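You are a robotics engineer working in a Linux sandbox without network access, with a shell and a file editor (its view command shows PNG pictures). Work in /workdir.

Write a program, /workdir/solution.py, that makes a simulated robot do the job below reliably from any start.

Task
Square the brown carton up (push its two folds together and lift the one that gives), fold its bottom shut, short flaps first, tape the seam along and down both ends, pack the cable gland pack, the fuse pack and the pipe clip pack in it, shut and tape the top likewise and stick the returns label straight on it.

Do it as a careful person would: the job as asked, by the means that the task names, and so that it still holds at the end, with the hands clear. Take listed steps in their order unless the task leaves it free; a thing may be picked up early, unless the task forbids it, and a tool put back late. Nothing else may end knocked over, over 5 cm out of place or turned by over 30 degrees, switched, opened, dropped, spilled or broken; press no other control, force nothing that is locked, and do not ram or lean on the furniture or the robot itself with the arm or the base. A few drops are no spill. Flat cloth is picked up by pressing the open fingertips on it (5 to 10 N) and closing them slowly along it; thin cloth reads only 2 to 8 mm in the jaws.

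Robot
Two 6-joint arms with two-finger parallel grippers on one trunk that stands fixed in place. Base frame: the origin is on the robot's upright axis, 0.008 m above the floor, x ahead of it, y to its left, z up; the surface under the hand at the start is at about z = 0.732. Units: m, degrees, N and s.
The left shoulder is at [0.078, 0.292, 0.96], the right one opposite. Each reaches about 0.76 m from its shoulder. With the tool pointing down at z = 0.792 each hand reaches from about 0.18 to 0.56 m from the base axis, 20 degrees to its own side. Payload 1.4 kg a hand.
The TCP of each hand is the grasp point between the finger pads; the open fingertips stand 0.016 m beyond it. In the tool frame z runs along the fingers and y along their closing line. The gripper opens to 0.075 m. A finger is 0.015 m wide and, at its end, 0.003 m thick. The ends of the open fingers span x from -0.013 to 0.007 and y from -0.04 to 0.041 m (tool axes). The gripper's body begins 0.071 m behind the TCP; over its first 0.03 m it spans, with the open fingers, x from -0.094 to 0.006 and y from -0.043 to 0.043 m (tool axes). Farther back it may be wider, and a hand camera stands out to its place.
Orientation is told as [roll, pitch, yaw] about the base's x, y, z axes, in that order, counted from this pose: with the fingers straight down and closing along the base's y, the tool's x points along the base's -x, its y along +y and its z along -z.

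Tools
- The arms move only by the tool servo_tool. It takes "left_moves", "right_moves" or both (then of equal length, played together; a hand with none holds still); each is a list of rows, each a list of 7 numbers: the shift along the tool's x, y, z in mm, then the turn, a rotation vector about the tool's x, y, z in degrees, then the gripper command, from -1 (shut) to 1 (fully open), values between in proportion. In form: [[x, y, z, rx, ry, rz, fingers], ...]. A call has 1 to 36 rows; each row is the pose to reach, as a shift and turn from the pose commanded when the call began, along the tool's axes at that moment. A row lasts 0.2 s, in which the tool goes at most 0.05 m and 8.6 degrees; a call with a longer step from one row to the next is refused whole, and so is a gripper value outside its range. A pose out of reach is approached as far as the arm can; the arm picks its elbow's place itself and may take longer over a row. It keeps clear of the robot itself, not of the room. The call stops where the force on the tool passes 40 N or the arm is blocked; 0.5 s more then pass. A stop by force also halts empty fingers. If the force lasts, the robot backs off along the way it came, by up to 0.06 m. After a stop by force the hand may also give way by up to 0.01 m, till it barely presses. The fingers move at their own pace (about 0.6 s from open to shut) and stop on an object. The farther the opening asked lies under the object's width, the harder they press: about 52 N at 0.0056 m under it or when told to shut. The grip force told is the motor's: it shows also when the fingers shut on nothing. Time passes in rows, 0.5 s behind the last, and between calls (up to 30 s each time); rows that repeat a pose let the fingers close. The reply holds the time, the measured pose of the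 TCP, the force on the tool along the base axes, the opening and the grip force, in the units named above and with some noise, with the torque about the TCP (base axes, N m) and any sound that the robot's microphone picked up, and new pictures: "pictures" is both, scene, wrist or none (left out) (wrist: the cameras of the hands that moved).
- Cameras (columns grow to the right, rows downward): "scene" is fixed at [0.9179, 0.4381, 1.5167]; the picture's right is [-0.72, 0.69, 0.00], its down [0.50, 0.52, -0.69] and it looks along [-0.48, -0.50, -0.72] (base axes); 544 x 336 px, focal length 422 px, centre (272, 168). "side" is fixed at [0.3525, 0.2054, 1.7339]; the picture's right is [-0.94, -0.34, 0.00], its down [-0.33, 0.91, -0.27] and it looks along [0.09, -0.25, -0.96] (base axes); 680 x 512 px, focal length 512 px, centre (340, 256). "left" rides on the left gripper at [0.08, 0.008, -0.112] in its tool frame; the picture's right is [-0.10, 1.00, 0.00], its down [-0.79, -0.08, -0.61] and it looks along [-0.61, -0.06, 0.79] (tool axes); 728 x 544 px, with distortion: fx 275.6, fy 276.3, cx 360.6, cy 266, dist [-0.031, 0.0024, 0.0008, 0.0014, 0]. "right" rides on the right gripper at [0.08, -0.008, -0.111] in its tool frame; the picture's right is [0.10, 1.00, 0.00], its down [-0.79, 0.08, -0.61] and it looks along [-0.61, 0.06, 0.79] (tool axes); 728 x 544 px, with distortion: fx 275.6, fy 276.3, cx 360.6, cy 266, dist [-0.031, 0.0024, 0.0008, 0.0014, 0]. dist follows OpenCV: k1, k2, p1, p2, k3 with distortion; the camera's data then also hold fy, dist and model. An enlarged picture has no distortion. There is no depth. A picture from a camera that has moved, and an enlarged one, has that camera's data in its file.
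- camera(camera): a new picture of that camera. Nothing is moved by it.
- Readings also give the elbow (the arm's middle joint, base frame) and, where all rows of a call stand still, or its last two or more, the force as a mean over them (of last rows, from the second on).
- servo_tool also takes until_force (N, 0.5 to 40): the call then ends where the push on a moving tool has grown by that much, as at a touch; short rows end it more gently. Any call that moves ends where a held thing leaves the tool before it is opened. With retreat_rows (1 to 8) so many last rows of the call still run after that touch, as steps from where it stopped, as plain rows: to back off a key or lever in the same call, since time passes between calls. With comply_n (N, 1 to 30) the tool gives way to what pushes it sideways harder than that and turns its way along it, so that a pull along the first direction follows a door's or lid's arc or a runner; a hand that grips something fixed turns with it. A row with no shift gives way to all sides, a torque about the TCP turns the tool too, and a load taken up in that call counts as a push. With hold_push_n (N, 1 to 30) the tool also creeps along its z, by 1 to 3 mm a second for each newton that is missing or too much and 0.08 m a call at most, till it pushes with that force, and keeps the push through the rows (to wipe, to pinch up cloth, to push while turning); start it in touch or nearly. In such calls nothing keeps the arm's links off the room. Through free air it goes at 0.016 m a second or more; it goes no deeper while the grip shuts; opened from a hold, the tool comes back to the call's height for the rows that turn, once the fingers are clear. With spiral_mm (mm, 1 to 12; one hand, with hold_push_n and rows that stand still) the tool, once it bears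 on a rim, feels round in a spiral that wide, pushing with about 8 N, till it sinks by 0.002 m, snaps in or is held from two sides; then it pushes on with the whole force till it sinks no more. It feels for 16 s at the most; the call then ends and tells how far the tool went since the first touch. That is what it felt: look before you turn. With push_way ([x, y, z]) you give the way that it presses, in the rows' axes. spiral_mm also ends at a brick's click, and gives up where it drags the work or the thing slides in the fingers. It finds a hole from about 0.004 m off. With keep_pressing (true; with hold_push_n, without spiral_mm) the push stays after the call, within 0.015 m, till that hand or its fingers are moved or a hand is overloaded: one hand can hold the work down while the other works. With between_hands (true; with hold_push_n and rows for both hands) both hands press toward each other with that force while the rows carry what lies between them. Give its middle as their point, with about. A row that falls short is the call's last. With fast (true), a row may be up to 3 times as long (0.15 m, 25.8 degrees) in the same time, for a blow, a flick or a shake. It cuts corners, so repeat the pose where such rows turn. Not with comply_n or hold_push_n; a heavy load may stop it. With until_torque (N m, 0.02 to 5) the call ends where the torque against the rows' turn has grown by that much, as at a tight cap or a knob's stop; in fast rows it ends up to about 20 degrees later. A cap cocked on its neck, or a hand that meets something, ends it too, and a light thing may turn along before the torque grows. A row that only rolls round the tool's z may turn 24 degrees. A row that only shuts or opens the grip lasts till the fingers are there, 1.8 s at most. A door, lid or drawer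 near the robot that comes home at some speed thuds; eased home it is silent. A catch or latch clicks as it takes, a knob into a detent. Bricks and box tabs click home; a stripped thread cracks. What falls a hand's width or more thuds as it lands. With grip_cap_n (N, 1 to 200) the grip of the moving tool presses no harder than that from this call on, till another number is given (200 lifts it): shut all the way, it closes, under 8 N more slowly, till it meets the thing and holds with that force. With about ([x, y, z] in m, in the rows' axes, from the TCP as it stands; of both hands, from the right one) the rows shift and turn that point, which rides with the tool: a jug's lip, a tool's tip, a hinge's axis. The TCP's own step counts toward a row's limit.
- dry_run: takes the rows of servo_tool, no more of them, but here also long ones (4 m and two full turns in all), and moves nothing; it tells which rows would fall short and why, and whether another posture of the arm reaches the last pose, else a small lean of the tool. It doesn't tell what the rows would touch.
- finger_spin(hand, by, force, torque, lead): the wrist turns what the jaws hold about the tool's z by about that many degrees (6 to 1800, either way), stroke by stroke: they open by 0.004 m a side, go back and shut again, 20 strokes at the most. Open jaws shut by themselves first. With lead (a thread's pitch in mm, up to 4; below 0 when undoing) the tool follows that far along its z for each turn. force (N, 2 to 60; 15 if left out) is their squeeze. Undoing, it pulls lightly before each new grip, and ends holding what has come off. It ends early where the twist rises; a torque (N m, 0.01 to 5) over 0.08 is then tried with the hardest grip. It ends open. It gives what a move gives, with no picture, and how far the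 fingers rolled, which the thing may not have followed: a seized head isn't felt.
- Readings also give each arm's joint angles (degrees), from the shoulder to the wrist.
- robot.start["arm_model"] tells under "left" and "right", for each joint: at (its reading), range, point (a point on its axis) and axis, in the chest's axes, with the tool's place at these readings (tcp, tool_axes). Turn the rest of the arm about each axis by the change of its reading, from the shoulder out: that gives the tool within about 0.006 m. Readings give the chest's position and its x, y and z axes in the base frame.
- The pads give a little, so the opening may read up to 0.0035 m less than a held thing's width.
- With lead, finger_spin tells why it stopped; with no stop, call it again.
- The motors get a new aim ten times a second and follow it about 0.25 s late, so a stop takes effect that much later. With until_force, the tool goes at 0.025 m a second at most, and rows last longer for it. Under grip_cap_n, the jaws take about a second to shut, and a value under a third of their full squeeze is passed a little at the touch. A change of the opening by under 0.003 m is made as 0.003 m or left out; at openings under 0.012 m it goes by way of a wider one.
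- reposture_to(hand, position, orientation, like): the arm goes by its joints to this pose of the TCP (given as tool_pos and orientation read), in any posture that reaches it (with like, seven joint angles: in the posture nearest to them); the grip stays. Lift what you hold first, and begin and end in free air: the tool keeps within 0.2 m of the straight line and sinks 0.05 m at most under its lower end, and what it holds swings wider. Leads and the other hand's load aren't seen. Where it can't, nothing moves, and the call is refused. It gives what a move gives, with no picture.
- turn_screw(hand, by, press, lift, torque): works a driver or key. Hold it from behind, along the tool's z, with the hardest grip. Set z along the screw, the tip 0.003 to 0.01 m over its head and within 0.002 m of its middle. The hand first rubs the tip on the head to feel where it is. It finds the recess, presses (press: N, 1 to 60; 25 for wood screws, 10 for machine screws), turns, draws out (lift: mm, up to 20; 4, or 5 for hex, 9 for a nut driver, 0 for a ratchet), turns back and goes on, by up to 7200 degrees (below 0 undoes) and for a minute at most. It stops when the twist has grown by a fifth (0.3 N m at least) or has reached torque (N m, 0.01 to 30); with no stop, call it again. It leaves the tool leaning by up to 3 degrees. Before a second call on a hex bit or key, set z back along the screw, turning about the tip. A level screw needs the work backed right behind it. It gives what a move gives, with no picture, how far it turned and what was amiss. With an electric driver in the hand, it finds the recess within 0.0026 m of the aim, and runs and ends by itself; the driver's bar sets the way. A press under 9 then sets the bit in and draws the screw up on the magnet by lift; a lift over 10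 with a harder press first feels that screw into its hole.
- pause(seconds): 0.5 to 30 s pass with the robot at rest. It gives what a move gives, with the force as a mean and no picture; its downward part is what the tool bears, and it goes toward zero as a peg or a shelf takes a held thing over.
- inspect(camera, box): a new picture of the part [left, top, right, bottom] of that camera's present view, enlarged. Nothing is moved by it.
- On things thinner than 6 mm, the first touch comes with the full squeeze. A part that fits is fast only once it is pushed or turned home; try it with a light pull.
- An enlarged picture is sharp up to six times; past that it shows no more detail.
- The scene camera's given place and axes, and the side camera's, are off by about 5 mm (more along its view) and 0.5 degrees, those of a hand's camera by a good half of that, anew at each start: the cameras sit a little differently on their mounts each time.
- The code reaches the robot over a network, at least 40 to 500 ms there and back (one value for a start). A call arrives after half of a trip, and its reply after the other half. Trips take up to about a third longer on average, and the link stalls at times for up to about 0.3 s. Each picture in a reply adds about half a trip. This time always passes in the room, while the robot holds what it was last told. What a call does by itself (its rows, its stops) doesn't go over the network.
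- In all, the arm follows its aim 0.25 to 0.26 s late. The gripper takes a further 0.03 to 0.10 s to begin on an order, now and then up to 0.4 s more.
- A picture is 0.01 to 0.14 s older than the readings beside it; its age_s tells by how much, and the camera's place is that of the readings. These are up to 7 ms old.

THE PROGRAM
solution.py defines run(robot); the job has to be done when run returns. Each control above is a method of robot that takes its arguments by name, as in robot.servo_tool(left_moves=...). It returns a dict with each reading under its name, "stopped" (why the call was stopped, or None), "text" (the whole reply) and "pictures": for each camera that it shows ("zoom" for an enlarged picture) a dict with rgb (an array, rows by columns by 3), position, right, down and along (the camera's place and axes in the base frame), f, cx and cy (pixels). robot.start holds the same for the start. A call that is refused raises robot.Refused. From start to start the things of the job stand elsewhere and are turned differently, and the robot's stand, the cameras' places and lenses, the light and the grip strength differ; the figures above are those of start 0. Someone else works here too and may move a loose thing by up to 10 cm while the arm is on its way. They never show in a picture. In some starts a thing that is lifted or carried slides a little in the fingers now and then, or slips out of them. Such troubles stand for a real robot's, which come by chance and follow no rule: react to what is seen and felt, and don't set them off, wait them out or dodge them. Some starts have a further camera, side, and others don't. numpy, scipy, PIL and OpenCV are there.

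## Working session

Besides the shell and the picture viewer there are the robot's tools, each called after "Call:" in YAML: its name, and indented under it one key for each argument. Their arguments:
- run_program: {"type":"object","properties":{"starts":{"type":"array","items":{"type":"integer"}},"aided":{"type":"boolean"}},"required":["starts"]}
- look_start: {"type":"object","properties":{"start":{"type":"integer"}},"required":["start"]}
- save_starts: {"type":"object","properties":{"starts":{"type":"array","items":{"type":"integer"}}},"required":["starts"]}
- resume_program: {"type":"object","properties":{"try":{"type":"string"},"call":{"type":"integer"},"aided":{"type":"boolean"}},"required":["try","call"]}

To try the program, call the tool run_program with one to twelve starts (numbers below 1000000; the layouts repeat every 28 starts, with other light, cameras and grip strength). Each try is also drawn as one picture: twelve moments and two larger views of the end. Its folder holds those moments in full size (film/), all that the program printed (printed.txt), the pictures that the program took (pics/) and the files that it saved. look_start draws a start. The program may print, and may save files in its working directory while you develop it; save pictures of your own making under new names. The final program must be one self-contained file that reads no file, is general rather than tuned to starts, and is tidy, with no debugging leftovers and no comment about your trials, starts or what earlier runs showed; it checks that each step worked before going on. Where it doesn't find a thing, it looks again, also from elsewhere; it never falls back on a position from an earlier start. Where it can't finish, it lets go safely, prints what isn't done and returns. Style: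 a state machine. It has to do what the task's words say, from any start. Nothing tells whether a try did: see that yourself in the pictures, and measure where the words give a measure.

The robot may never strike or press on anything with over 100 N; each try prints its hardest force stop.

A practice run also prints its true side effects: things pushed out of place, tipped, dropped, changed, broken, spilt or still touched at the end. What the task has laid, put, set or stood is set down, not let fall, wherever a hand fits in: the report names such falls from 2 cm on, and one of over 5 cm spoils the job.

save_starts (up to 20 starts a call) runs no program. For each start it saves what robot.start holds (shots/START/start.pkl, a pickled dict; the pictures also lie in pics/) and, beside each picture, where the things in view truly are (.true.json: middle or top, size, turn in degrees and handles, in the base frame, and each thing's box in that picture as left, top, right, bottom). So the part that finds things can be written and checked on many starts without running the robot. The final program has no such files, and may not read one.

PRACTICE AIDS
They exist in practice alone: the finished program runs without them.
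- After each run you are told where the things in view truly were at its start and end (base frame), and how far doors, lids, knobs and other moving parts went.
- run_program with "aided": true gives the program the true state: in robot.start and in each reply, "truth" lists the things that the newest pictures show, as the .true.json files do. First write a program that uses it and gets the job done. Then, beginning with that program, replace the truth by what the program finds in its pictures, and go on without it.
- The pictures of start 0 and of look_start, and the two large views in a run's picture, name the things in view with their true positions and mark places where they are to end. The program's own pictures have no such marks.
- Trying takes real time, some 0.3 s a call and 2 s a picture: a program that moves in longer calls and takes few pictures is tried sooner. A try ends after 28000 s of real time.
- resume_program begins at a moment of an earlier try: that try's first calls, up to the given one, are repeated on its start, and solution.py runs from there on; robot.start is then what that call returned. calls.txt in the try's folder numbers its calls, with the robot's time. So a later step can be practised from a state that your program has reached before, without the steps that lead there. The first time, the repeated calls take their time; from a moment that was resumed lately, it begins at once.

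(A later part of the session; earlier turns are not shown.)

Call:
run_program:
  starts: [486,490,491,492,493,494,495,496]
  aided: true

```text
start 486: the program ran to its end; ended at 2320 s after 1758 calls; force stops 0; side effects: pk clips broken; picture: runs/185_start486/film.png
truly, at the start (base frame, m): brown carton middle [0.598, -0.156, 0.744], turned -86.0 degrees; cable gland pack middle [0.486, 0.054, 0.762], turned 113.0 degrees; brown carton inside top [0.553, -0.159, 0.821], turned -86.0 degrees; fuse pack middle [0.607, 0.082, 0.752], turned 115.0 degrees; pipe clip pack middle [0.553, 0.281, 0.761], turned 142.0 degrees; returns label middle [0.719, 0.063, 0.817], turned -72.0 degrees; brown carton left bottom flap middle [0.511, -0.127, 0.75], turned to 0.0 degrees (shut 90.0, open 0.0); brown carton front bottom flap middle [0.509, -0.162, 0.744], turned to 0.0 degrees (shut 90.0, open 0.0); brown carton back bottom flap middle [0.519, -0.312, 0.753], turned to 0.0 degrees (shut 90.0, open 0.0); brown carton left wall middle [0.595, -0.121, 0.75], turned to 2.0 degrees (shut 90.0, open 0.0); brown carton right bottom flap middle [0.526, -0.347, 0.747], turned to -0.0 degrees (shut 90.0, open 0.0); brown carton back wall middle [0.608, -0.306, 0.753], turned to 178.0 degrees (shut 90.0, open 0.0); brown carton left top flap middle [0.68, -0.116, 0.75], turned to 0.0 degrees (shut 90.0, open 0.0)
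truly, at the end (base frame, m): brown carton middle [0.555, -0.024, 0.795], turned -41.0 degrees; cable gland pack middle [0.565, -0.092, 0.769], turned 137.0 degrees; brown carton inside top [0.505, -0.081, 0.75], turned -41.0 degrees; fuse pack middle [0.698, 0.426, 0.752], turned 149.0 degrees; pipe clip pack middle [0.639, 0.372, 0.761], turned 171.0 degrees; returns label middle [0.719, 0.063, 0.817], turned -72.0 degrees; brown carton back top flap middle [0.459, -0.144, 0.883], turned to 0.2 degrees (shut 90.0, open 0.0); brown carton back wall middle [0.459, -0.144, 0.795], turned to 92.6 degrees (shut 90.0, open 0.0); brown carton left top flap middle [0.423, -0.01, 0.88], turned to -0.0 degrees (shut 90.0, open 0.0); brown carton right top flap middle [0.592, -0.157, 0.88], turned to -0.0 degrees (shut 90.0, open 0.0); brown carton back bottom flap middle [0.484, -0.115, 0.744], turned to 90.2 degrees (shut 90.0, open 0.0); brown carton left wall middle [0.423, -0.01, 0.795], turned to 87.4 degrees (shut 90.0, open 0.0); blue tape gun middle [0.53, -0.495, 0.771], turned 48.0 degrees; brown carton right wall middle [0.592, -0.157, 0.795], turned to 87.4 degrees (shut 90.0, open 0.0); brown carton front top flap middle [0.556, -0.023, 0.883], turned to -1.5 degrees (shut 90.0, open 0.0); brown carton left bottom flap middle [0.453, -0.034, 0.748], turned to 89.9 degrees (shut 90.0, open 0.0)
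truly, parts that move: brown carton left bottom flap turns from 90 (shut) to 0 (open) degrees: 0 at the start, 0 to 122.2 on the way, 89.9 at the end; brown carton front bottom flap turns from 90 (shut) to 0 (open) degrees: 0 at the start, 0 to 90.3 on the way, 90.2 at the end; brown carton back bottom flap turns from 90 (shut) to 0 (open) degrees: 0 at the start, -7.2 to 90.3 on the way, 90.2 at the end; brown carton left wall turns from 90 (shut) to 0 (open) degrees: 2 at the start, 2 to 135 on the way, 87.4 at the end; brown carton right bottom flap turns from 90 (shut) to 0 (open) degrees: -0 at the start, -0 to 114.8 on the way, 89.9 at the end; brown carton back wall turns from 90 (shut) to 0 (open) degrees: 178 at the start, 45 to 178 on the way, 92.6 at the end; brown carton left top flap turns from 90 (shut) to 0 (open) degrees: 0 at the start, 0 to 0 on the way, -0 at the end; brown carton front top flap turns from 90 (shut) to 0 (open) degrees: 0 at the start, -7.1 to 10.4 on the way, -1.5 at the end

start 490: the program ran to its end; ended at 1265 s after 750 calls; force stops 0; side effects: none; picture: runs/185_start490/film.png
truly, at the start (base frame, m): brown carton middle [0.459, -0.199, 0.738], turned -82.0 degrees; cable gland pack middle [0.522, 0.021, 0.757], turned 158.0 degrees; brown carton inside top [0.415, -0.205, 0.815], turned -82.0 degrees; fuse pack middle [0.447, 0.171, 0.747], turned -37.0 degrees; pipe clip pack middle [0.401, 0.007, 0.756], turned -131.0 degrees; returns label middle [0.607, 0.17, 0.812], turned -98.0 degrees; brown carton front bottom flap middle [0.371, -0.21, 0.738], turned to 0.0 degrees (shut 90.0, open 0.0); brown carton left bottom flap middle [0.37, -0.175, 0.745], turned to 0.0 degrees (shut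 90.0, open 0.0); brown carton left wall middle [0.454, -0.164, 0.745], turned to 2.0 degrees (shut 90.0, open 0.0); brown carton back bottom flap middle [0.39, -0.359, 0.748], turned to 0.0 degrees (shut 90.0, open 0.0); brown carton back wall middle [0.478, -0.347, 0.748], turned to 178.0 degrees (shut 90.0, open 0.0); brown carton left top flap middle [0.538, -0.153, 0.745], turned to 0.0 degrees (shut 90.0, open 0.0); brown carton front top flap middle [0.547, -0.187, 0.738], turned to 0.0 degrees (shut 90.0, open 0.0); brown carton back top flap middle [0.567, -0.336, 0.748], turned to 0.0 degrees (shut 90.0, open 0.0); leaflet middle [0.783, -0.203, 0.869], turned -96.0 degrees
truly, at the end (base frame, m): brown carton middle [0.505, -0.033, 0.789], turned -42.0 degrees; cable gland pack middle [0.519, -0.092, 0.764], turned 135.0 degrees; brown carton inside top [0.453, -0.09, 0.744], turned -42.0 degrees; fuse pack middle [0.49, -0.124, 0.793], turned -43.0 degrees; pipe clip pack middle [0.466, -0.145, 0.763], turned 138.0 degrees; returns label middle [0.474, -0.063, 0.842], turned -131.0 degrees; brown carton back top flap middle [0.431, -0.122, 0.84], turned to 90.2 degrees (shut 90.0, open 0.0); brown carton back wall middle [0.406, -0.151, 0.789], turned to 92.2 degrees (shut 90.0, open 0.0); brown carton right top flap middle [0.509, -0.142, 0.836], turned to 90.0 degrees (shut 90.0, open 0.0); brown carton left top flap middle [0.401, -0.042, 0.836], turned to 90.0 degrees (shut 90.0, open 0.0); brown carton front top flap middle [0.479, -0.061, 0.84], turned to 90.3 degrees (shut 90.0, open 0.0); brown carton right wall middle [0.538, -0.167, 0.789], turned to 87.8 degrees (shut 90.0, open 0.0); brown carton back bottom flap middle [0.431, -0.122,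 0.738], turned to 90.0 degrees (shut 90.0, open 0.0); brown carton left wall middle [0.372, -0.017, 0.789], turned to 87.8 degrees (shut 90.0, open 0.0); brown carton left bottom flap middle [0.401, -0.042, 0.742], turned to 89.7 degrees (shut 90.0, open 0.0); brown carton front bottom flap middle [0.479, -0.061, 0.738], turned to 90.0 degrees (shut 90.0, open 0.0)
truly, parts that move: brown carton front bottom flap turns from 90 (shut) to 0 (open) degrees: 0 at the start, 0 to 90.3 on the way, 90 at the end; brown carton left bottom flap turns from 90 (shut) to 0 (open) degrees: 0 at the start, 0 to 115.4 on the way, 89.7 at the end; brown carton left wall turns from 90 (shut) to 0 (open) degrees: 2 at the start, 2 to 135 on the way, 87.8 at the end; brown carton back bottom flap turns from 90 (shut) to 0 (open) degrees: 0 at the start, -7.5 to 90.3 on the way, 90 at the end; brown carton back wall turns from 90 (shut) to 0 (open) degrees: 178 at the start, 45 to 178 on the way, 92.2 at the end; brown carton left top flap turns from 90 (shut) to 0 (open) degrees: 0 at the start, 0 to 116.3 on the way, 90 at the end; brown carton front top flap turns from 90 (shut) to 0 (open) degrees: 0 at the start, -7 to 90.3 on the way, 90.3 at the end; brown carton back top flap turns from 90 (shut) to 0 (open) degrees: 0 at the start, -0.6 to 90.3 on the way, 90.2 at the end

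start 491: the program ran to its end; ended at 1211 s after 826 calls; force stops 0; side effects: none; picture: runs/185_start491/film.png
truly, at the start (base frame, m): brown carton middle [0.357, -0.135, 0.749], turned -136.0 degrees; cable gland pack middle [0.362, 0.109, 0.767], turned 141.0 degrees; brown carton inside top [0.326, -0.103, 0.826], turned -136.0 degrees; fuse pack middle [0.441, 0.184, 0.757], turned -152.0 degrees; pipe clip pack middle [0.579, 0.113, 0.766], turned -135.0 degrees; returns label middle [0.625, 0.006, 0.822], turned -108.0 degrees; brown carton left wall middle [0.382, -0.111, 0.756], turned to 2.0 degrees (shut 90.0, open 0.0); brown carton left bottom flap middle [0.323, -0.05, 0.756], turned to 0.0 degrees (shut 90.0, open 0.0); brown carton front bottom flap middle [0.295, -0.072, 0.749], turned to 0.0 degrees (shut 90.0, open 0.0); brown carton back wall middle [0.249, -0.24, 0.758], turned to 178.0 degrees (shut 90.0, open 0.0); brown carton back bottom flap middle [0.187, -0.176, 0.758], turned to 0.0 degrees (shut 90.0, open 0.0); brown carton left top flap middle [0.441, -0.172, 0.756], turned to 0.0 degrees (shut 90.0, open 0.0); brown carton front top flap middle [0.418, -0.199, 0.749], turned to 0.0 degrees (shut 90.0, open 0.0); brown carton back top flap middle [0.311, -0.304, 0.758], turned to 0.0 degrees (shut 90.0, open 0.0); leaflet middle [0.569, -0.358, 0.88], turned -135.0 degrees; label feeder middle [0.649, -0.002, 0.785], turned -108.0 degrees
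truly, at the end (base frame, m): brown carton middle [0.47, -0.041, 0.8], turned -44.0 degrees; cable gland pack middle [0.471, -0.102, 0.774], turned 129.0 degrees; brown carton inside top [0.417, -0.096, 0.755], turned -44.0 degrees; fuse pack middle [0.46, -0.139, 0.804], turned 134.0 degrees; pipe clip pack middle [0.442, -0.159, 0.773], turned 136.0 degrees; returns label middle [0.447, -0.075, 0.852], turned -135.0 degrees; brown carton back top flap middle [0.393, -0.127, 0.85], turned to 90.2 degrees (shut 90.0, open 0.0); brown carton back wall middle [0.367, -0.154, 0.8], turned to 92.0 degrees (shut 90.0, open 0.0); brown carton right top flap middle [0.47, -0.15, 0.846], turned to 90.0 degrees (shut 90.0, open 0.0); brown carton left top flap middle [0.367, -0.045, 0.846], turned to 90.0 degrees (shut 90.0, open 0.0); brown carton front top flap middle [0.444, -0.068, 0.85], turned to 90.3 degrees (shut 90.0, open 0.0); brown carton right wall middle [0.499, -0.176, 0.8], turned to 88.0 degrees (shut 90.0, open 0.0); leaflet middle [0.569, -0.358, 0.88], turned -135.0 degrees; brown carton back bottom flap middle [0.393, -0.127, 0.749], turned to 90.0 degrees (shut 90.0, open 0.0); brown carton left wall middle [0.338, -0.02, 0.8], turned to 88.0 degrees (shut 90.0, open 0.0); blue tape gun middle [0.097, -0.515, 0.776], turned -8.0 degrees
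truly, parts that move: brown carton left wall turns from 90 (shut) to 0 (open) degrees: 2 at the start, 2 to 135 on the way, 88 at the end; brown carton left bottom flap turns from 90 (shut) to 0 (open) degrees: 0 at the start, 0 to 112.4 on the way, 89.7 at the end; brown carton front bottom flap turns from 90 (shut) to 0 (open) degrees: 0 at the start, 0 to 90.3 on the way, 90 at the end; brown carton back wall turns from 90 (shut) to 0 (open) degrees: 178 at the start, 45 to 178 on the way, 92 at the end; brown carton back bottom flap turns from 90 (shut) to 0 (open) degrees: 0 at the start, -14.3 to 90.3 on the way, 90 at the end; brown carton left top flap turns from 90 (shut) to 0 (open) degrees: 0 at the start, 0 to 112.5 on the way, 90 at the end; brown carton front top flap turns from 90 (shut) to 0 (open) degrees: 0 at the start, -9 to 90.3 on the way, 90.3 at the end; brown carton back top flap turns from 90 (shut) to 0 (open) degrees: 0 at the start, -0.2 to 90.3 on the way, 90.2 at the end

start 492: the program ran to its end; ended at 1094 s after 719 calls; force stops 0; side effects: none; picture: runs/185_start492/film.png
truly, at the start (base frame, m): brown carton middle [0.505, -0.146, 0.741], turned -111.0 degrees; cable gland pack middle [0.361, 0.223, 0.759], turned -94.0 degrees; brown carton inside top [0.463, -0.13, 0.818], turned -111.0 degrees; fuse pack middle [0.491, 0.052, 0.749], turned -177.0 degrees; pipe clip pack middle [0.499, 0.215, 0.758], turned 175.0 degrees; returns label middle [0.615, 0.075, 0.814], turned -99.0 degrees; brown carton back bottom flap middle [0.368, -0.254, 0.75], turned to 0.0 degrees (shut 90.0, open 0.0); brown carton front bottom flap middle [0.422, -0.114, 0.741], turned to 0.0 degrees (shut 90.0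, open 0.0); brown carton right bottom flap middle [0.359, -0.288, 0.744], turned to -0.0 degrees (shut 90.0, open 0.0); brown carton left bottom flap middle [0.438, -0.083, 0.747], turned to 0.0 degrees (shut 90.0, open 0.0); brown carton back wall middle [0.451, -0.286, 0.75], turned to 178.0 degrees (shut 90.0, open 0.0); label feeder middle [0.641, 0.071, 0.777], turned -99.0 degrees; brown carton left wall middle [0.517, -0.113, 0.747], turned to 2.0 degrees (shut 90.0, open 0.0); brown carton back top flap middle [0.534, -0.318, 0.75], turned to 0.0 degrees (shut 90.0, open 0.0); brown carton front top flap middle [0.588, -0.178, 0.741], turned to 0.0 degrees (shut 90.0, open 0.0); brown carton left top flap middle [0.597, -0.144, 0.747], turned to 0.0 degrees (shut 90.0, open 0.0)
truly, at the end (base frame, m): brown carton middle [0.494, -0.043, 0.792], turned -43.0 degrees; cable gland pack middle [0.505, -0.104, 0.766], turned -46.0 degrees; brown carton inside top [0.442, -0.099, 0.747], turned -43.0 degrees; fuse pack middle [0.48, -0.135, 0.796], turned 136.0 degrees; pipe clip pack middle [0.452, -0.15, 0.765], turned 135.0 degrees; returns label middle [0.472, -0.079, 0.844], turned -132.0 degrees; brown carton back top flap middle [0.419, -0.131, 0.842], turned to 90.2 degrees (shut 90.0, open 0.0); brown carton back wall middle [0.393, -0.159, 0.792], turned to 92.1 degrees (shut 90.0, open 0.0); brown carton right top flap middle [0.496, -0.153, 0.838], turned to 90.0 degrees (shut 90.0, open 0.0); brown carton left top flap middle [0.391, -0.05, 0.838], turned to 90.0 degrees (shut 90.0, open 0.0); brown carton front top flap middle [0.468, -0.071, 0.842], turned to 90.3 degrees (shut 90.0, open 0.0); brown carton right wall middle [0.525, -0.178,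 0.792], turned to 87.9 degrees (shut 90.0, open 0.0); brown carton back bottom flap middle [0.419, -0.131, 0.741], turned to 90.0 degrees (shut 90.0, open 0.0); brown carton left wall middle [0.362, -0.025, 0.792], turned to 87.9 degrees (shut 90.0, open 0.0); brown carton left bottom flap middle [0.391, -0.05, 0.745], turned to 89.7 degrees (shut 90.0, open 0.0); brown carton front bottom flap middle [0.468, -0.071, 0.741], turned to 90.0 degrees (shut 90.0, open 0.0)
truly, parts that move: brown carton back bottom flap turns from 90 (shut) to 0 (open) degrees: 0 at the start, -8.3 to 90.3 on the way, 90 at the end; brown carton front bottom flap turns from 90 (shut) to 0 (open) degrees: 0 at the start, -1.3 to 90.3 on the way, 90 at the end; brown carton right bottom flap turns from 90 (shut) to 0 (open) degrees: -0 at the start, -0 to 116.8 on the way, 89.7 at the end; brown carton left bottom flap turns from 90 (shut) to 0 (open) degrees: 0 at the start, 0 to 114 on the way, 89.7 at the end; brown carton back wall turns from 90 (shut) to 0 (open) degrees: 178 at the start, 45 to 178 on the way, 92.1 at the end; brown carton left wall turns from 90 (shut) to 0 (open) degrees: 2 at the start, 2 to 135 on the way, 87.9 at the end; brown carton back top flap turns from 90 (shut) to 0 (open) degrees: 0 at the start, -0.2 to 90.3 on the way, 90.2 at the end; brown carton front top flap turns from 90 (shut) to 0 (open) degrees: 0 at the start, -9.4 to 90.3 on the way, 90.3 at the end

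start 493: the program ran to its end; ended at 969 s after 719 calls; force stops 0; side effects: none; picture: runs/185_start493/film.png
truly, at the start (base frame, m): brown carton middle [0.468, 0.028, 0.738], turned -73.0 degrees; cable gland pack middle [0.383, 0.209, 0.757], turned 0.0 degrees; brown carton inside top [0.425, 0.015, 0.815], turned -73.0 degrees; fuse pack middle [0.486, 0.23, 0.747], turned -74.0 degrees; pipe clip pack middle [0.488, 0.44, 0.756], turned -58.0 degrees; returns label middle [0.614, 0.271, 0.812], turned -113.0 degrees; brown carton front bottom flap middle [0.383, 0.002, 0.738], turned to 0.0 degrees (shut 90.0, open 0.0); brown carton left bottom flap middle [0.376, 0.037, 0.745], turned to 0.0 degrees (shut 90.0, open 0.0); brown carton back bottom flap middle [0.427, -0.141, 0.748], turned to 0.0 degrees (shut 90.0, open 0.0); brown carton right bottom flap middle [0.441, -0.174, 0.741], turned to -0.0 degrees (shut 90.0, open 0.0); brown carton left wall middle [0.457, 0.062, 0.745], turned to 2.0 degrees (shut 90.0, open 0.0); brown carton back wall middle [0.512, -0.115, 0.748], turned to 178.0 degrees (shut 90.0, open 0.0); brown carton right wall middle [0.522, -0.149, 0.741], turned to 2.0 degrees (shut 90.0, open 0.0); label feeder middle [0.638, 0.261, 0.774], turned -113.0 degrees; brown carton left top flap middle [0.538, 0.087, 0.745], turned to 0.0 degrees (shut 90.0, open 0.0); brown carton front top flap middle [0.552, 0.055, 0.738], turned to 0.0 degrees (shut 90.0, open 0.0)
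truly, at the end (base frame, m): brown carton middle [0.519, -0.032, 0.789], turned -44.0 degrees; cable gland pack middle [0.527, -0.089, 0.764], turned -48.0 degrees; brown carton inside top [0.465, -0.087, 0.744], turned -44.0 degrees; fuse pack middle [0.502, -0.118, 0.793], turned -44.0 degrees; pipe clip pack middle [0.486, -0.148, 0.763], turned -45.0 degrees; returns label middle [0.497, -0.067, 0.842], turned -134.0 degrees; brown carton back top flap middle [0.442, -0.118, 0.84], turned to 90.2 degrees (shut 90.0, open 0.0); brown carton back wall middle [0.415, -0.146, 0.789], turned to 91.8 degrees (shut 90.0, open 0.0); brown carton right top flap middle [0.519, -0.141, 0.836], turned to 90.0 degrees (shut 90.0, open 0.0); brown carton left top flap middle [0.415, -0.037, 0.836], turned to 90.0 degrees (shut 90.0, open 0.0); brown carton front top flap middle [0.492, -0.059, 0.84], turned to 90.3 degrees (shut 90.0, open 0.0); brown carton right wall middle [0.547, -0.166, 0.789], turned to 88.2 degrees (shut 90.0, open 0.0); brown carton back bottom flap middle [0.442, -0.118, 0.738], turned to 90.0 degrees (shut 90.0, open 0.0); brown carton left wall middle [0.386, -0.011, 0.789], turned to 88.2 degrees (shut 90.0, open 0.0); brown carton left bottom flap middle [0.415, -0.037, 0.742], turned to 89.7 degrees (shut 90.0, open 0.0); brown carton front bottom flap middle [0.492, -0.059, 0.738], turned to 90.0 degrees (shut 90.0, open 0.0)
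truly, parts that move: brown carton front bottom flap turns from 90 (shut) to 0 (open) degrees: 0 at the start, 0 to 90.3 on the way, 90 at the end; brown carton left bottom flap turns from 90 (shut) to 0 (open) degrees: 0 at the start, 0 to 115.9 on the way, 89.7 at the end; brown carton back bottom flap turns from 90 (shut) to 0 (open) degrees: 0 at the start, -7.6 to 90.3 on the way, 90 at the end; brown carton right bottom flap turns from 90 (shut) to 0 (open) degrees: -0 at the start, -0 to 114.2 on the way, 89.7 at the end; brown carton left wall turns from 90 (shut) to 0 (open) degrees: 2 at the start, 2 to 135 on the way, 88.2 at the end; brown carton back wall turns from 90 (shut) to 0 (open) degrees: 178 at the start, 45 to 178 on the way, 91.8 at the end; brown carton right wall turns from 90 (shut) to 0 (open) degrees: 2 at the start, 2 to 135 on the way, 88.2 at the end; brown carton left top flap turns from 90 (shut) to 0 (open) degrees: 0 at the start, 0 to 113.5 on the way, 90 at the end

start 494: the program ran to its end; ended at 1236 s after 747 calls; force stops 0; side effects: none; picture: runs/185_start494/film.png
truly, at the start (base frame, m): brown carton middle [0.478, -0.11, 0.737], turned -102.0 degrees; cable gland pack middle [0.405, 0.27, 0.755], turned -130.0 degrees; brown carton inside top [0.434, -0.101, 0.814], turned -102.0 degrees; fuse pack middle [0.537, 0.034, 0.745], turned 172.0 degrees; pipe clip pack middle [0.553, 0.306, 0.754], turned -66.0 degrees; returns label middle [0.634, 0.128, 0.81], turned -102.0 degrees; brown carton back bottom flap middle [0.361, -0.24, 0.746], turned to 0.0 degrees (shut 90.0, open 0.0); brown carton front bottom flap middle [0.391, -0.093, 0.737], turned to 0.0 degrees (shut 90.0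, open 0.0); brown carton left bottom flap middle [0.402, -0.059, 0.743], turned to 0.0 degrees (shut 90.0, open 0.0); brown carton back wall middle [0.448, -0.257, 0.746], turned to 178.0 degrees (shut 90.0, open 0.0); brown carton left wall middle [0.485, -0.076, 0.743], turned to 2.0 degrees (shut 90.0, open 0.0); brown carton back top flap middle [0.535, -0.275, 0.746], turned to 0.0 degrees (shut 90.0, open 0.0); brown carton front top flap middle [0.565, -0.128, 0.737], turned to 0.0 degrees (shut 90.0, open 0.0); brown carton left top flap middle [0.568, -0.093, 0.743], turned to 0.0 degrees (shut 90.0, open 0.0); blue tape gun middle [0.394, -0.543, 0.764], turned -2.0 degrees
truly, at the end (base frame, m): brown carton middle [0.496, -0.031, 0.787], turned -44.0 degrees; cable gland pack middle [0.502, -0.089, 0.762], turned 134.0 degrees; brown carton inside top [0.443, -0.086, 0.743], turned -44.0 degrees; fuse pack middle [0.483, -0.121, 0.792], turned 136.0 degrees; pipe clip pack middle [0.46, -0.141, 0.761], turned -40.0 degrees; returns label middle [0.468, -0.061, 0.84], turned -133.0 degrees; brown carton back top flap middle [0.42, -0.118, 0.838], turned to 90.2 degrees (shut 90.0, open 0.0); brown carton back wall middle [0.394, -0.146, 0.787], turned to 92.2 degrees (shut 90.0, open 0.0); brown carton right top flap middle [0.497, -0.14, 0.834], turned to 90.0 degrees (shut 90.0, open 0.0); brown carton left top flap middle [0.393, -0.036, 0.834], turned to 90.0 degrees (shut 90.0, open 0.0); brown carton front top flap middle [0.47, -0.058, 0.838], turned to 90.3 degrees (shut 90.0, open 0.0); brown carton right wall middle [0.526, -0.166, 0.787], turned to 87.8 degrees (shut 90.0, open 0.0); brown carton back bottom flap middle [0.42, -0.118, 0.737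], turned to 90.0 degrees (shut 90.0, open 0.0); brown carton left wall middle [0.364, -0.011, 0.787], turned to 87.8 degrees (shut 90.0, open 0.0); blue tape gun middle [0.402, -0.546, 0.764], turned -2.0 degrees; brown carton left bottom flap middle [0.393, -0.036, 0.741], turned to 89.7 degrees (shut 90.0, open 0.0)
truly, parts that move: brown carton back bottom flap turns from 90 (shut) to 0 (open) degrees: 0 at the start, -8.7 to 90.3 on the way, 90 at the end; brown carton front bottom flap turns from 90 (shut) to 0 (open) degrees: 0 at the start, 0 to 90.3 on the way, 90 at the end; brown carton left bottom flap turns from 90 (shut) to 0 (open) degrees: 0 at the start, 0 to 113.5 on the way, 89.7 at the end; brown carton back wall turns from 90 (shut) to 0 (open) degrees: 178 at the start, 45 to 178 on the way, 92.2 at the end; brown carton left wall turns from 90 (shut) to 0 (open) degrees: 2 at the start, 2 to 135 on the way, 87.8 at the end; brown carton back top flap turns from 90 (shut) to 0 (open) degrees: 0 at the start, -0.1 to 90.3 on the way, 90.2 at the end; brown carton front top flap turns from 90 (shut) to 0 (open) degrees: 0 at the start, -9.6 to 90.3 on the way, 90.3 at the end; brown carton left top flap turns from 90 (shut) to 0 (open) degrees: 0 at the start, 0 to 118.8 on the way, 90 at the end

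start 495: the program ran to its end; ended at 1168 s after 725 calls; force stops 0; side effects: none; picture: runs/185_start495/film.png
truly, at the start (base frame, m): brown carton middle [0.483, -0.108, 0.746], turned -93.0 degrees; cable gland pack middle [0.333, 0.147, 0.764], turned -81.0 degrees; brown carton inside top [0.438, -0.106, 0.822], turned -93.0 degrees; fuse pack middle [0.45, 0.123, 0.754], turned -141.0 degrees; pipe clip pack middle [0.387, 0.307, 0.763], turned -129.0 degrees; returns label middle [0.557, 0.201, 0.819], turned -91.0 degrees; brown carton left bottom flap middle [0.399, -0.069, 0.752], turned to 0.0 degrees (shut 90.0, open 0.0); brown carton front bottom flap middle [0.394, -0.104, 0.746], turned to 0.0 degrees (shut 90.0, open 0.0); brown carton left wall middle [0.484, -0.073, 0.752], turned to 2.0 degrees (shut 90.0, open 0.0); brown carton back bottom flap middle [0.387, -0.254, 0.755], turned to 0.0 degrees (shut 90.0, open 0.0); brown carton back wall middle [0.476, -0.258, 0.755], turned to 178.0 degrees (shut 90.0, open 0.0); brown carton left top flap middle [0.569, -0.077, 0.752], turned to 0.0 degrees (shut 90.0, open 0.0); brown carton front top flap middle [0.571, -0.112, 0.746], turned to 0.0 degrees (shut 90.0, open 0.0); brown carton back top flap middle [0.565, -0.262, 0.755], turned to 0.0 degrees (shut 90.0, open 0.0); leaflet middle [0.727, -0.123, 0.876], turned -87.0 degrees; label feeder middle [0.583, 0.2, 0.781], turned -91.0 degrees
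truly, at the end (base frame, m): brown carton middle [0.483, -0.041, 0.796], turned -44.0 degrees; cable gland pack middle [0.488, -0.1, 0.771], turned -46.0 degrees; brown carton inside top [0.43, -0.097, 0.752], turned -44.0 degrees; fuse pack middle [0.468, -0.135, 0.8], turned 134.0 degrees; pipe clip pack middle [0.443, -0.15, 0.77], turned 135.0 degrees; returns label middle [0.457, -0.072, 0.849], turned -134.0 degrees; brown carton back top flap middle [0.407, -0.129, 0.847], turned to 90.2 degrees (shut 90.0, open 0.0); brown carton back wall middle [0.38, -0.156, 0.796], turned to 92.2 degrees (shut 90.0, open 0.0); brown carton right top flap middle [0.484, -0.151, 0.843], turned to 90.0 degrees (shut 90.0, open 0.0); brown carton left top flap middle [0.379, -0.047, 0.843], turned to 90.0 degrees (shut 90.0, open 0.0); brown carton front top flap middle [0.456, -0.069, 0.847], turned to 90.3 degrees (shut 90.0, open 0.0); brown carton right wall middle [0.512, -0.176, 0.796], turned to 87.8 degrees (shut 90.0, open 0.0); brown carton back bottom flap middle [0.407, -0.129, 0.746], turned to 90.0 degrees (shut 90.0, open 0.0); brown carton left wall middle [0.351, -0.021, 0.796], turned to 87.8 degrees (shut 90.0, open 0.0); brown carton left bottom flap middle [0.379, -0.047, 0.749], turned to 89.7 degrees (shut 90.0, open 0.0); label feeder middle [0.583, 0.2, 0.781], turned -91.0 degrees
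truly, parts that move: brown carton left bottom flap turns from 90 (shut) to 0 (open) degrees: 0 at the start, 0 to 117.1 on the way, 89.7 at the end; brown carton front bottom flap turns from 90 (shut) to 0 (open) degrees: 0 at the start, 0 to 90.3 on the way, 90 at the end; brown carton left wall turns from 90 (shut) to 0 (open) degrees: 2 at the start, 2 to 135 on the way, 87.8 at the end; brown carton back bottom flap turns from 90 (shut) to 0 (open) degrees: 0 at the start, -9 to 90.3 on the way, 90 at the end; brown carton back wall turns from 90 (shut) to 0 (open) degrees: 178 at the start, 45 to 178 on the way, 92.2 at the end; brown carton left top flap turns from 90 (shut) to 0 (open) degrees: 0 at the start, 0 to 116.9 on the way, 90 at the end; brown carton front top flap turns from 90 (shut) to 0 (open) degrees: 0 at the start, -7.5 to 90.3 on the way, 90.3 at the end; brown carton back top flap turns from 90 (shut) to 0 (open) degrees: 0 at the start, -0.1 to 90.3 on the way, 90.2 at the end

start 496: the program ran to its end; ended at 1114 s after 763 calls; force stops 0; side effects: none; picture: runs/185_start496/film.png
truly, at the start (base frame, m): brown carton middle [0.435, -0.019, 0.742], turned -68.0 degrees; cable gland pack middle [0.222, 0.295, 0.76], turned 113.0 degrees; brown carton inside top [0.394, -0.036, 0.818], turned -68.0 degrees; fuse pack middle [0.321, 0.326, 0.75], turned 40.0 degrees; pipe clip pack middle [0.415, 0.523, 0.759], turned 49.0 degrees; returns label middle [0.495, 0.363, 0.815], turned -74.0 degrees; brown carton left bottom flap middle [0.343, -0.019, 0.748], turned to 0.0 degrees (shut 90.0, open 0.0); brown carton front bottom flap middle [0.353, -0.053, 0.742], turned to 0.0 degrees (shut 90.0,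 open 0.0); brown carton left wall middle [0.422, 0.013, 0.748], turned to 2.0 degrees (shut 90.0, open 0.0); brown carton left top flap middle [0.5, 0.046, 0.748], turned to 0.0 degrees (shut 90.0, open 0.0); brown carton back bottom flap middle [0.41, -0.191, 0.751], turned to 0.0 degrees (shut 90.0, open 0.0); brown carton front top flap middle [0.517, 0.015, 0.742], turned to 0.0 degrees (shut 90.0, open 0.0); label feeder middle [0.519, 0.37, 0.777], turned -74.0 degrees; brown carton back wall middle [0.492, -0.158, 0.751], turned to 178.0 degrees (shut 90.0, open 0.0); brown carton back top flap middle [0.574, -0.124, 0.751], turned to 0.0 degrees (shut 90.0, open 0.0)
truly, at the end (base frame, m): brown carton middle [0.496, -0.029, 0.792], turned -44.0 degrees; cable gland pack middle [0.505, -0.087, 0.767], turned 129.0 degrees; brown carton inside top [0.443, -0.084, 0.748], turned -44.0 degrees; fuse pack middle [0.486, -0.121, 0.796], turned -45.0 degrees; pipe clip pack middle [0.453, -0.139, 0.766], turned -40.0 degrees; returns label middle [0.469, -0.061, 0.845], turned -135.0 degrees; brown carton back top flap middle [0.42, -0.116, 0.843], turned to 90.2 degrees (shut 90.0, open 0.0); brown carton back wall middle [0.393, -0.144, 0.792], turned to 92.0 degrees (shut 90.0, open 0.0); brown carton right top flap middle [0.497, -0.138, 0.839], turned to 90.0 degrees (shut 90.0, open 0.0); brown carton left top flap middle [0.392, -0.035, 0.839], turned to 90.0 degrees (shut 90.0, open 0.0); label feeder middle [0.52, 0.37, 0.777], turned -74.0 degrees; brown carton front top flap middle [0.469, -0.057, 0.843], turned to 90.3 degrees (shut 90.0, open 0.0); brown carton right wall middle [0.526, -0.163, 0.792], turned to 88.0 degrees (shut 90.0, open 0.0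); brown carton back bottom flap middle [0.42, -0.116, 0.742], turned to 90.0 degrees (shut 90.0, open 0.0); brown carton left wall middle [0.363, -0.009, 0.792], turned to 88.0 degrees (shut 90.0, open 0.0); brown carton left bottom flap middle [0.392, -0.035, 0.745], turned to 89.7 degrees (shut 90.0, open 0.0)
truly, parts that move: brown carton left bottom flap turns from 90 (shut) to 0 (open) degrees: 0 at the start, 0 to 119.5 on the way, 89.7 at the end; brown carton front bottom flap turns from 90 (shut) to 0 (open) degrees: 0 at the start, -2.7 to 90.3 on the way, 90 at the end; brown carton left wall turns from 90 (shut) to 0 (open) degrees: 2 at the start, 2 to 135 on the way, 88 at the end; brown carton left top flap turns from 90 (shut) to 0 (open) degrees: 0 at the start, 0 to 116.1 on the way, 90 at the end; brown carton back bottom flap turns from 90 (shut) to 0 (open) degrees: 0 at the start, -15 to 90.3 on the way, 90 at the end; brown carton front top flap turns from 90 (shut) to 0 (open) degrees: 0 at the start, -9.4 to 90.3 on the way, 90.3 at the end; brown carton back wall turns from 90 (shut) to 0 (open) degrees: 178 at the start, 45 to 178 on the way, 92 at the end; brown carton back top flap turns from 90 (shut) to 0 (open) degrees: 0 at the start, -0.1 to 90.3 on the way, 90.2 at the end
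```

```bash
cd /workdir && ./sm 185; cat runs/185_start486/printed.txt | tail -30; grep "^!" runs/185_start*/log.txt | cut -c1-200; ./rips 185
```

```text
486: square@106 !reach 134 right [-21.  61.  35.  89.  38. -37.] | stand@138 !reach 139 right [-19.  54.  39.  88.  43. -33.] | stow_pack@419 !STOP 436 row 3 (left hand): the held thing left the tool | stow_pack@452 !STOP 454 row 6 (left hand): the held thing left the tool | END in take_pack@1564 1758 2494s (14 events)
490: END in check_label@740 750 1735s (0 events)
491: square@128 !SETBACK 140 a finger has slipped off its fold [square, prise, squeeze] | turn@413 !SETBACK 446 the carton has slipped from between the hands [turn, lift_by_walls, swings, lead] | END in check_label@816 826 1661s (2 events)
492: square@90 !reach 118 right [-27.  49.  59.  89.  37. -42.] | END in check_label@709 719 1530s (1 events)
493: END in check_label@709 719 1467s (0 events)
494: stow_pack@447 !STOP 449 row 5 (left hand): the held thing left the tool | !SETBACK 450 an arm has been stopped [stow_pack, travel, go, move, play, play] | END in check_label@737 747 1697s (2 events)
495: park_gun@643 !STOP 645 row 7 (right hand): the held thing left the tool | !SOUND 645 [thud] | !SETBACK 646 an arm has been stopped [park_gun, put, travel, go, move, play, play] | END in check_label@715 725 1613s (3 events)
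496: take_pack@362 !SHORT 404 left  row 5 (row 5: the arm would meet the robots body; short by 0.008 m and 0.0 degrees) | !SETBACK 405 an arm has fallen short [take_pack, fetch, go, move, play, play] | take_pack@412 !SHORT 423 left  row 5 (row 5: the arm would meet the robots body; short by 0.011 m and 0.0 degrees) | !SETBACK 424 an arm has fallen short [take_pack, fetch, go, move, play, play] | END in check_label@753 763 1543s (4 events)
runs/185_start486/log.txt:!reach 134 right [-21.  61.  35.  89.  38. -37.]
runs/185_start486/log.txt:!reach 139 right [-19.  54.  39.  88.  43. -33.]
runs/185_start486/log.txt:!STOP 220 stopped in row 5 (left hand): the held thing left the tool; the commanded pose is now the measured one
runs/185_start486/log.txt:!STOP 221 stopped in row 1 (left hand): the held thing left the tool; the commanded pose is now the measured one
runs/185_start486/log.txt:!SOUND 343 ['snap']
runs/185_start486/log.txt:!STOP 436 stopped in row 3 (left hand): the held thing left the tool; the commanded pose is now the measured one
runs/185_start486/log.txt:!STOP 454 stopped in row 6 (left hand): the held thing left the tool; the commanded pose is now the measured one
runs/185_start486/log.txt:!SETBACK 455 an arm has been stopped ['stow_pack:2583', 'travel:464', 'go:452', 'move:399', 'play:2878', 'play:445']
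runs/185_start486/log.txt:!SOUND 495 ['crack']
runs/185_start486/log.txt:!SETBACK 638 the pipe clip pack cannot be taken ['take_pack:2576', 'fetch:1977']
runs/185_start486/log.txt:!SETBACK 824 the pipe clip pack cannot be taken ['take_pack:2576', 'fetch:1977']
runs/185_start486/log.txt:!SETBACK 972 the pipe clip pack cannot be taken ['take_pack:2576', 'fetch:1977']
runs/185_start486/log.txt:!SETBACK 1071 the pipe clip pack cannot be taken ['take_pack:2576', 'fetch:1977']
runs/185_start486/log.txt:!SETBACK 1220 the pipe clip pack cannot be taken ['take_pack:2576', 'fetch:1977']
runs/185_start486/log.txt:!SETBACK 1427 the pipe clip pack cannot be taken ['take_pack:2576', 'fetch:1977']
runs/185_start486/log.txt:!SETBACK 1561 the pipe clip pack cannot be taken ['take_pack:2576', 'fetch:1977']
runs/185_start486/log.txt:!SETBACK 1755 the pipe clip pack cannot be taken ['take_pack:2576', 'fetch:1977']
runs/185_start490/log.txt:!STOP 229 stopped in row 3 (left hand): the held thing left the tool; the commanded pose is now the measured one
runs/185_start490/log.txt:!STOP 230 stopped in row 2 (left hand): the held thing left the tool; the commanded pose is now the measured one
runs/185_start490/log.txt:!STOP 231 stopped in row 2 (left hand): the held thing left the tool; the commanded pose is now the measured one
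runs/185_start490/log.txt:!SOUND 351 ['snap']
runs/185_start490/log.txt:!STOP 546 stopped in row 5 (left hand): the held thing left the tool; the commanded pose is now the measured one
runs/185_start490/log.txt:!SOUND 664 ['snap']
runs/185_start491/log.txt:!SETBACK 140 a finger has slipped off its fold ['square:2169', 'prise:2157', 'squeeze:2146']
runs/185_start491/log.txt:!STOP 283 stopped in row 6 (left hand): the held thing left the tool; the commanded pose is now the measured one
runs/185_start491/log.txt:!SOUND 400 ['snap']
runs/185_start491/log.txt:!SETBACK 446 the carton has slipped from between the hands ['turn:2563', 'lift_by_walls:2284', 'swings:2269', 'lead:2261']
runs/185_start491/log.txt:!SOUND 744 ['snap']
runs/185_start492/log.txt:!reach 118 right [-27.  49.  59.  89.  37. -42.]
runs/185_start492/log.txt:!STOP 204 stopped in row 5 (left hand): the held thing left the tool; the commanded pose is now the measured one
runs/185_start492/log.txt:!SOUND 324 ['snap']
runs/185_start492/log.txt:!SOUND 637 ['snap']
runs/185_start493/log.txt:!STOP 182 stopped in row 6 (left hand): the held thing left the tool; the commanded pose is now the measured one
runs/185_start493/log.txt:!SOUND 303 ['snap']
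runs/185_start493/log.txt:!STOP 503 stopped in row 6 (left hand): the held thing left the tool; the commanded pose is now the measured one
runs/185_start493/log.txt:!SOUND 637 ['snap']
runs/185_start494/log.txt:!STOP 195 stopped in row 5 (left hand): the held thing left the tool; the commanded pose is now the measured one
runs/185_start494/log.txt:!SOUND 311 ['snap']
runs/185_start494/log.txt:!STOP 449 stopped in row 5 (left hand): the held thing left the tool; the commanded pose is now the measured one
runs/185_start494/log.txt:!SETBACK 450 an arm has been stopped ['stow_pack:2583', 'travel:464', 'go:452', 'move:399', 'play:2878', 'play:445']
runs/185_start494/log.txt:!STOP 540 stopped in row 6 (left hand): the held thing left the tool; the commanded pose is now the measured one
runs/185_start494/log.txt:!SOUND 660 ['snap']
runs/185_start495/log.txt:!STOP 210 stopped in row 5 (left hand): the held thing left the tool; the commanded pose is now the measured one
runs/185_start495/log.txt:!SOUND 328 ['snap']
runs/185_start495/log.txt:!STOP 524 stopped in row 5 (left hand): the held thing left the tool; the commanded pose is now the measured one
runs/185_start495/log.txt:!SOUND 643 ['snap']
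runs/185_start495/log.txt:!STOP 645 stopped in row 7 (right hand): the held thing left the tool; the commanded pose is now the measured one
runs/185_start495/log.txt:!SOUND 645 ['thud']
runs/185_start495/log.txt:!SETBACK 646 an arm has been stopped ['park_gun:2531', 'put:1982', 'travel:464', 'go:452', 'move:399', 'play:2878', 'play:445']
runs/185_start496/log.txt:!STOP 183 stopped in row 6 (left hand): the held thing left the tool; the commanded pose is now the measured one
runs/185_start496/log.txt:!STOP 184 stopped in row 1 (left hand): the held thing left the tool; the commanded pose is now the measured one
runs/185_start496/log.txt:!SOUND 300 ['snap']
runs/185_start496/log.txt:!SHORT 404 left  row 5 (row 5: the arm would meet the robot's body; short by 0.008 m and 0.0 degrees)
runs/185_start496/log.txt:!SETBACK 405 an arm has fallen short ['take_pack:2576', 'fetch:1962', 'go:452', 'move:399', 'play:2878', 'play:441']
runs/185_start496/log.txt:!SHORT 423 left  row 5 (row 5: the arm would meet the robot's body; short by 0.011 m and 0.0 degrees)
runs/185_start496/log.txt:!SETBACK 424 an arm has fallen short ['take_pack:2576', 'fetch:1962', 'go:452', 'move:399', 'play:2878', 'play:441']
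runs/185_start496/log.txt:!SOUND 682 ['snap']
185_486  s293:..RRR......R.R.R f313:RRRRRRRRR.......RRR...<snap343>
185_490  s302:..RRR......R.RR f321:RRRRRRRRR.......RRR...<snap351> s614:..RRR......R.RR f634:RRRRRRRRR.......RRR...<snap664>
185_491  s349:..RRR......R.RR f369:R.RRRRRRRR.......RRR...<snap400> s693:..RRR......R.RR f713:RR.RRRRRRR.......RRR...<snap744>
185_492  s274:..RRR......R.RR f293:RRRRR.RRRR.......RRR...<snap324> s586:..RRR......R.RR f605:R.RRR.RRRRR.......RRR...<snap637>
185_493  s251:..RRR......R.RR f270:RRRRRRRR..R........RRR...<snap303> s572:..RRR......R.RR f591:RRRRRRRRR.......RR....................<snap637>
185_494  s262:..RRR......R.RR f281:RRRRRRRRR.......RRR...<snap311> s610:..RRR......R.RR f630:RRRRRRRRR.......RRR...<snap660>
185_495  s280:..RRR......RRR f298:RRRRRRRRR.......RRR...<snap328> s594:..RRR......RRR f613:RRRRRRRRR.......RRR...<snap643>
185_496  s252:..RRR......RRR f270:RRRRRRRRR.......RRR...<snap300> s634:..RRR......RRR f652:RRRRRRRRR.......RRR...<snap682>
```

View /workdir/runs/185_start486/film.png

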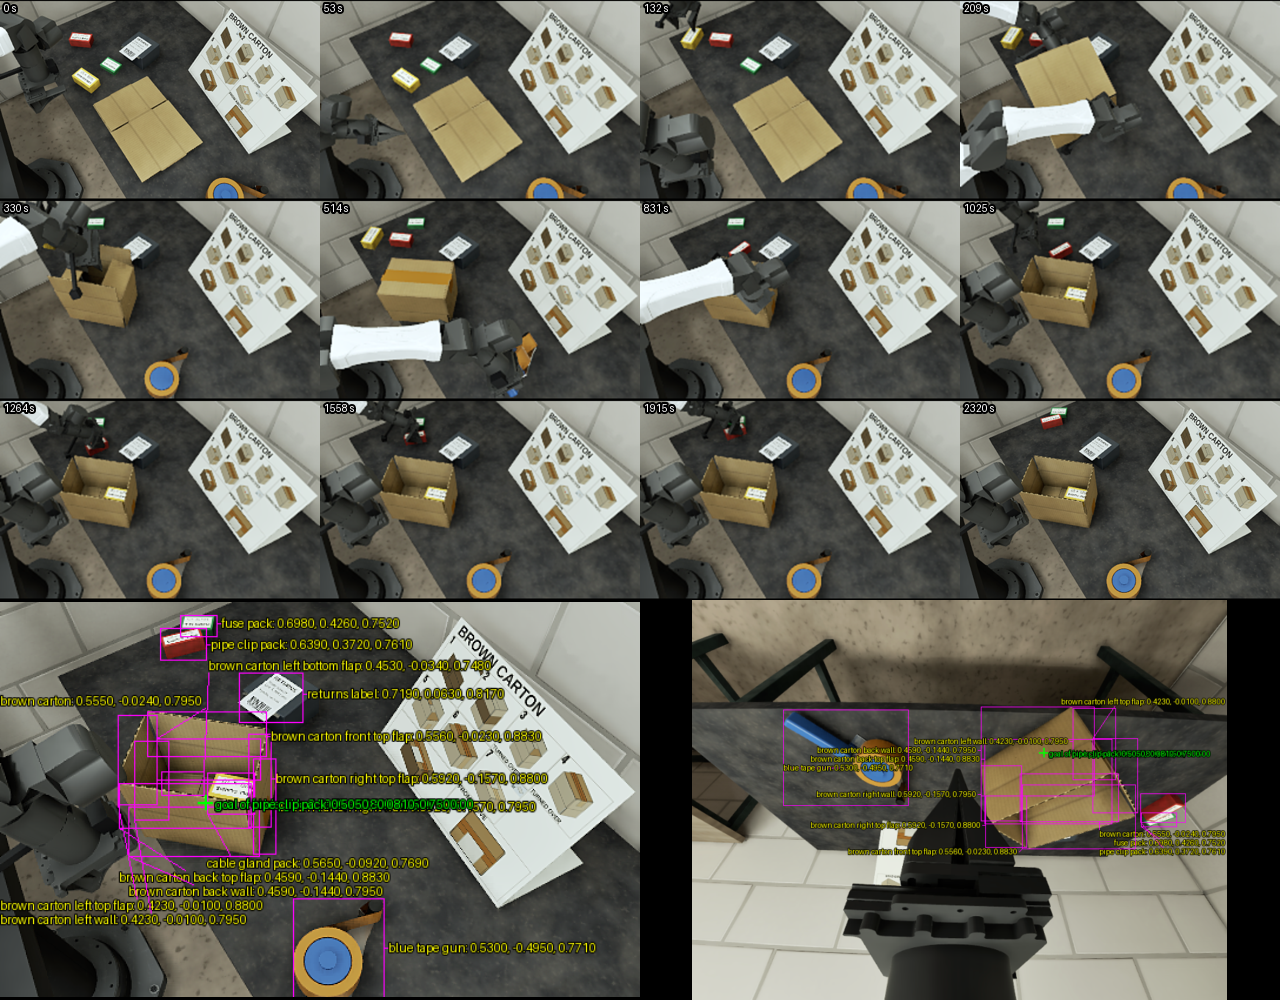

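```bash
cd /workdir && cat job4.py; cat lt lg sm
```

```text
class Packing(Taping):
    """Turning the carton over and filling it."""

    def turn_over(self):
        """From here on the carton's frame points to its top."""
        self.carton = Carton(self.carton.B @ pose(R=rot(X, 180)), 180 - self.carton.corner, OPENED, SHUT)
        return self.turn

    def turn(self):
        """Lifted off its middle, the carton swings round by a quarter turn. If it has slipped, it may have rolled onto any side."""
        there = on_its_side(self.room, self.work)
        if self.carton.others:
            below = place(spot_of(there), self.room.z)
            self.carton.B, self.carton.others = there, [B for y in (-0.06, 0.09) for B in self.carton.postures(below @ pose(y * Y))]
            self.look_at(self.left, app(there, -0.11 * X), (0.36, 0.43))
            self.locate()
        distance, angle = apart(self.carton.B, there)
        if self.carton.B[2, 2] > 0.5 or distance < 0.035 and angle < 12:
            return self.stand
        self.lift_by_walls(PIVOT, 0.187 if angle > 60 else 0.135, there)
        return self.turn

    def take_pack(self):
        arm, room = self.left, self.room
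        pack = next((pack for pack in room.packs if 'pack the ' + pack.name not in self.done), None)
        if pack is None:
            return self.fold_short_flaps
        self.centre()
        try:
            plan_packing(arm, room, pack, self.carton)
        except Setback:
            self.put_aside(pack, app(self.carton.B, rim(0.3, 0.24, FLOOR)))
        self.fetch(arm, pack, lambda: plan_packing(arm, room, pack, self.carton))
        return self.stow_pack

    def stow_pack(self):
        body, arm, B = self.body, self.left, self.carton.B
        pack = next(pack for pack in self.room.packs if pack.held is not None)
        self.stand_by(self.right, [Balls(arm.balls(ik(arm.sign, way_in(B, pack, pack.held))[0]).reshape(-1, 4))])
        body.travel(arm, way_in(B, pack, pack.held)[0], self.obstacles())
        self.check_hold(arm, pack)
        if self.moved():
            return self.stow_pack
        poses = list(way_in(B, pack, pack.held))
        for k, T in enumerate(poses[:-1]):
            body.go(arm, T, speed=0.06)
            if np.linalg.norm(arm.error()) > 0.018:
                body.go(arm, poses[k::-1], speed=0.06)
                raise Setback('the hand does not go into the carton')
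            body.settle(arm, tries=2)
        for aside in np.outer([0, 0.005, 0.009], np.sign(BERTHS[pack.name].across) * B[:3, 1]):
            above, down = (shifted(T, aside) for T in poses[-2:])
            body.go(arm, [above, down, Way(down, -1.5 * Z)], speed=0.04)
            if arm.error()[2] < 0.005:
                break
        if arm.error()[2] > 0.02:
            body.go(arm, poses[::-1], speed=0.06)
            raise Setback('the %s does not go down into the carton' % pack.name)
        arm.carry()
        pack.T, pack.held = arm.T @ inv(pack.held), None
        body.go(arm, arm.goal)
        body.grip(arm, pack.size[1] + 0.007)
        body.go(arm, poses[-2::-1], speed=0.06)
        if not self.inside(pack):
            pack.fallen = True
            raise Setback('the %s is not in the carton' % pack.name)
        return self.take_pack

    def inside(self, pack):
        """Looks into the carton from above, and counts a pack as packed if its colour shows there.
        A little of that will do if something covers the card where the pack was laid."""
        self.rest(self.left, self.obstacles(), -20)
        self.look_at(self.right, app(self.carton.B, 0.03 * X), (0.33, 0.38), 0.97)
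        view = self.eyes.view('right')
        area = view.read(pack.colour, app(self.carton.B, grid((-0.1, -0.07), (0.1, 0.07), 0.005, 0)))[0].sum() * 0.005 ** 2
        card, seen = view.read('brown', app(pack.T, grid(-pack.size / 4, pack.size / 4, 0.005, pack.size[2])))
        covered = not pack.fallen and card.sum() < 0.5 * seen.sum()
        if area > (0.01 if covered else 0.12) * pack.size[0] * pack.size[1]:
            self.done.add('pack the ' + pack.name)
        return 'pack the ' + pack.name in self.done
#!/bin/bash
# short log: lt RUN_NN [head]
sed 's/wall [0-9]* [^@]*@/@/; s/ g 0//g; s/\(carton [01]\.[0-9][0-9]\)[0-9]*/\1/' runs/${1/_/_start}/log.txt | grep -v " settle " | cut -c1-${W:-135} | head -${2:-70}
#!/bin/bash
# lg RUN_start from to [drop pattern] : compact log
awk -v a=$2 -v b=$3 '{n=($1+0>0)?$1:$2; if(n+0>0) cur=n+0; if(cur>=a&&cur<=b) print}' runs/${1/_/_start}/log.txt | grep -vE "${4:-^$}" | sed -E "${S:-s/ # wall.*//}" | cut -c1-${W:-160}
#!/usr/bin/env python3
"""sm RUN[_start] [n]: states and the first n events of each start"""
import sys,glob,re
for f in sorted(glob.glob('runs/'+sys.argv[1].replace('_','_start')+'*/log.txt')):
    out=[]; st=''; k=0; N=int((sys.argv[2:] or [4])[0]); last=''
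    for l in open(f):
        w=l.split()
        if l.startswith('= end'): out.append('END in %s %s'%(last,' '.join(w[2:4])))
        elif l[0]=='=': st=last='%s@%s'%(w[2],w[1])
        elif l[0]=='!' and 'snap' not in l and not ('left the tool' in l and 'fold_long' in last) or re.match(r'\w*Error',l):
            k+=1
            if k<=N or 'Error' in l: out.append((st+' ' if st else '')+re.sub(r"; the commanded.*|stopped in |'|:\d{3,4}",'',l.strip())[:130]); st=''
    print(f.split('start')[1].split('/')[0]+': '+' | '.join(out),'(%d events)'%k)
```

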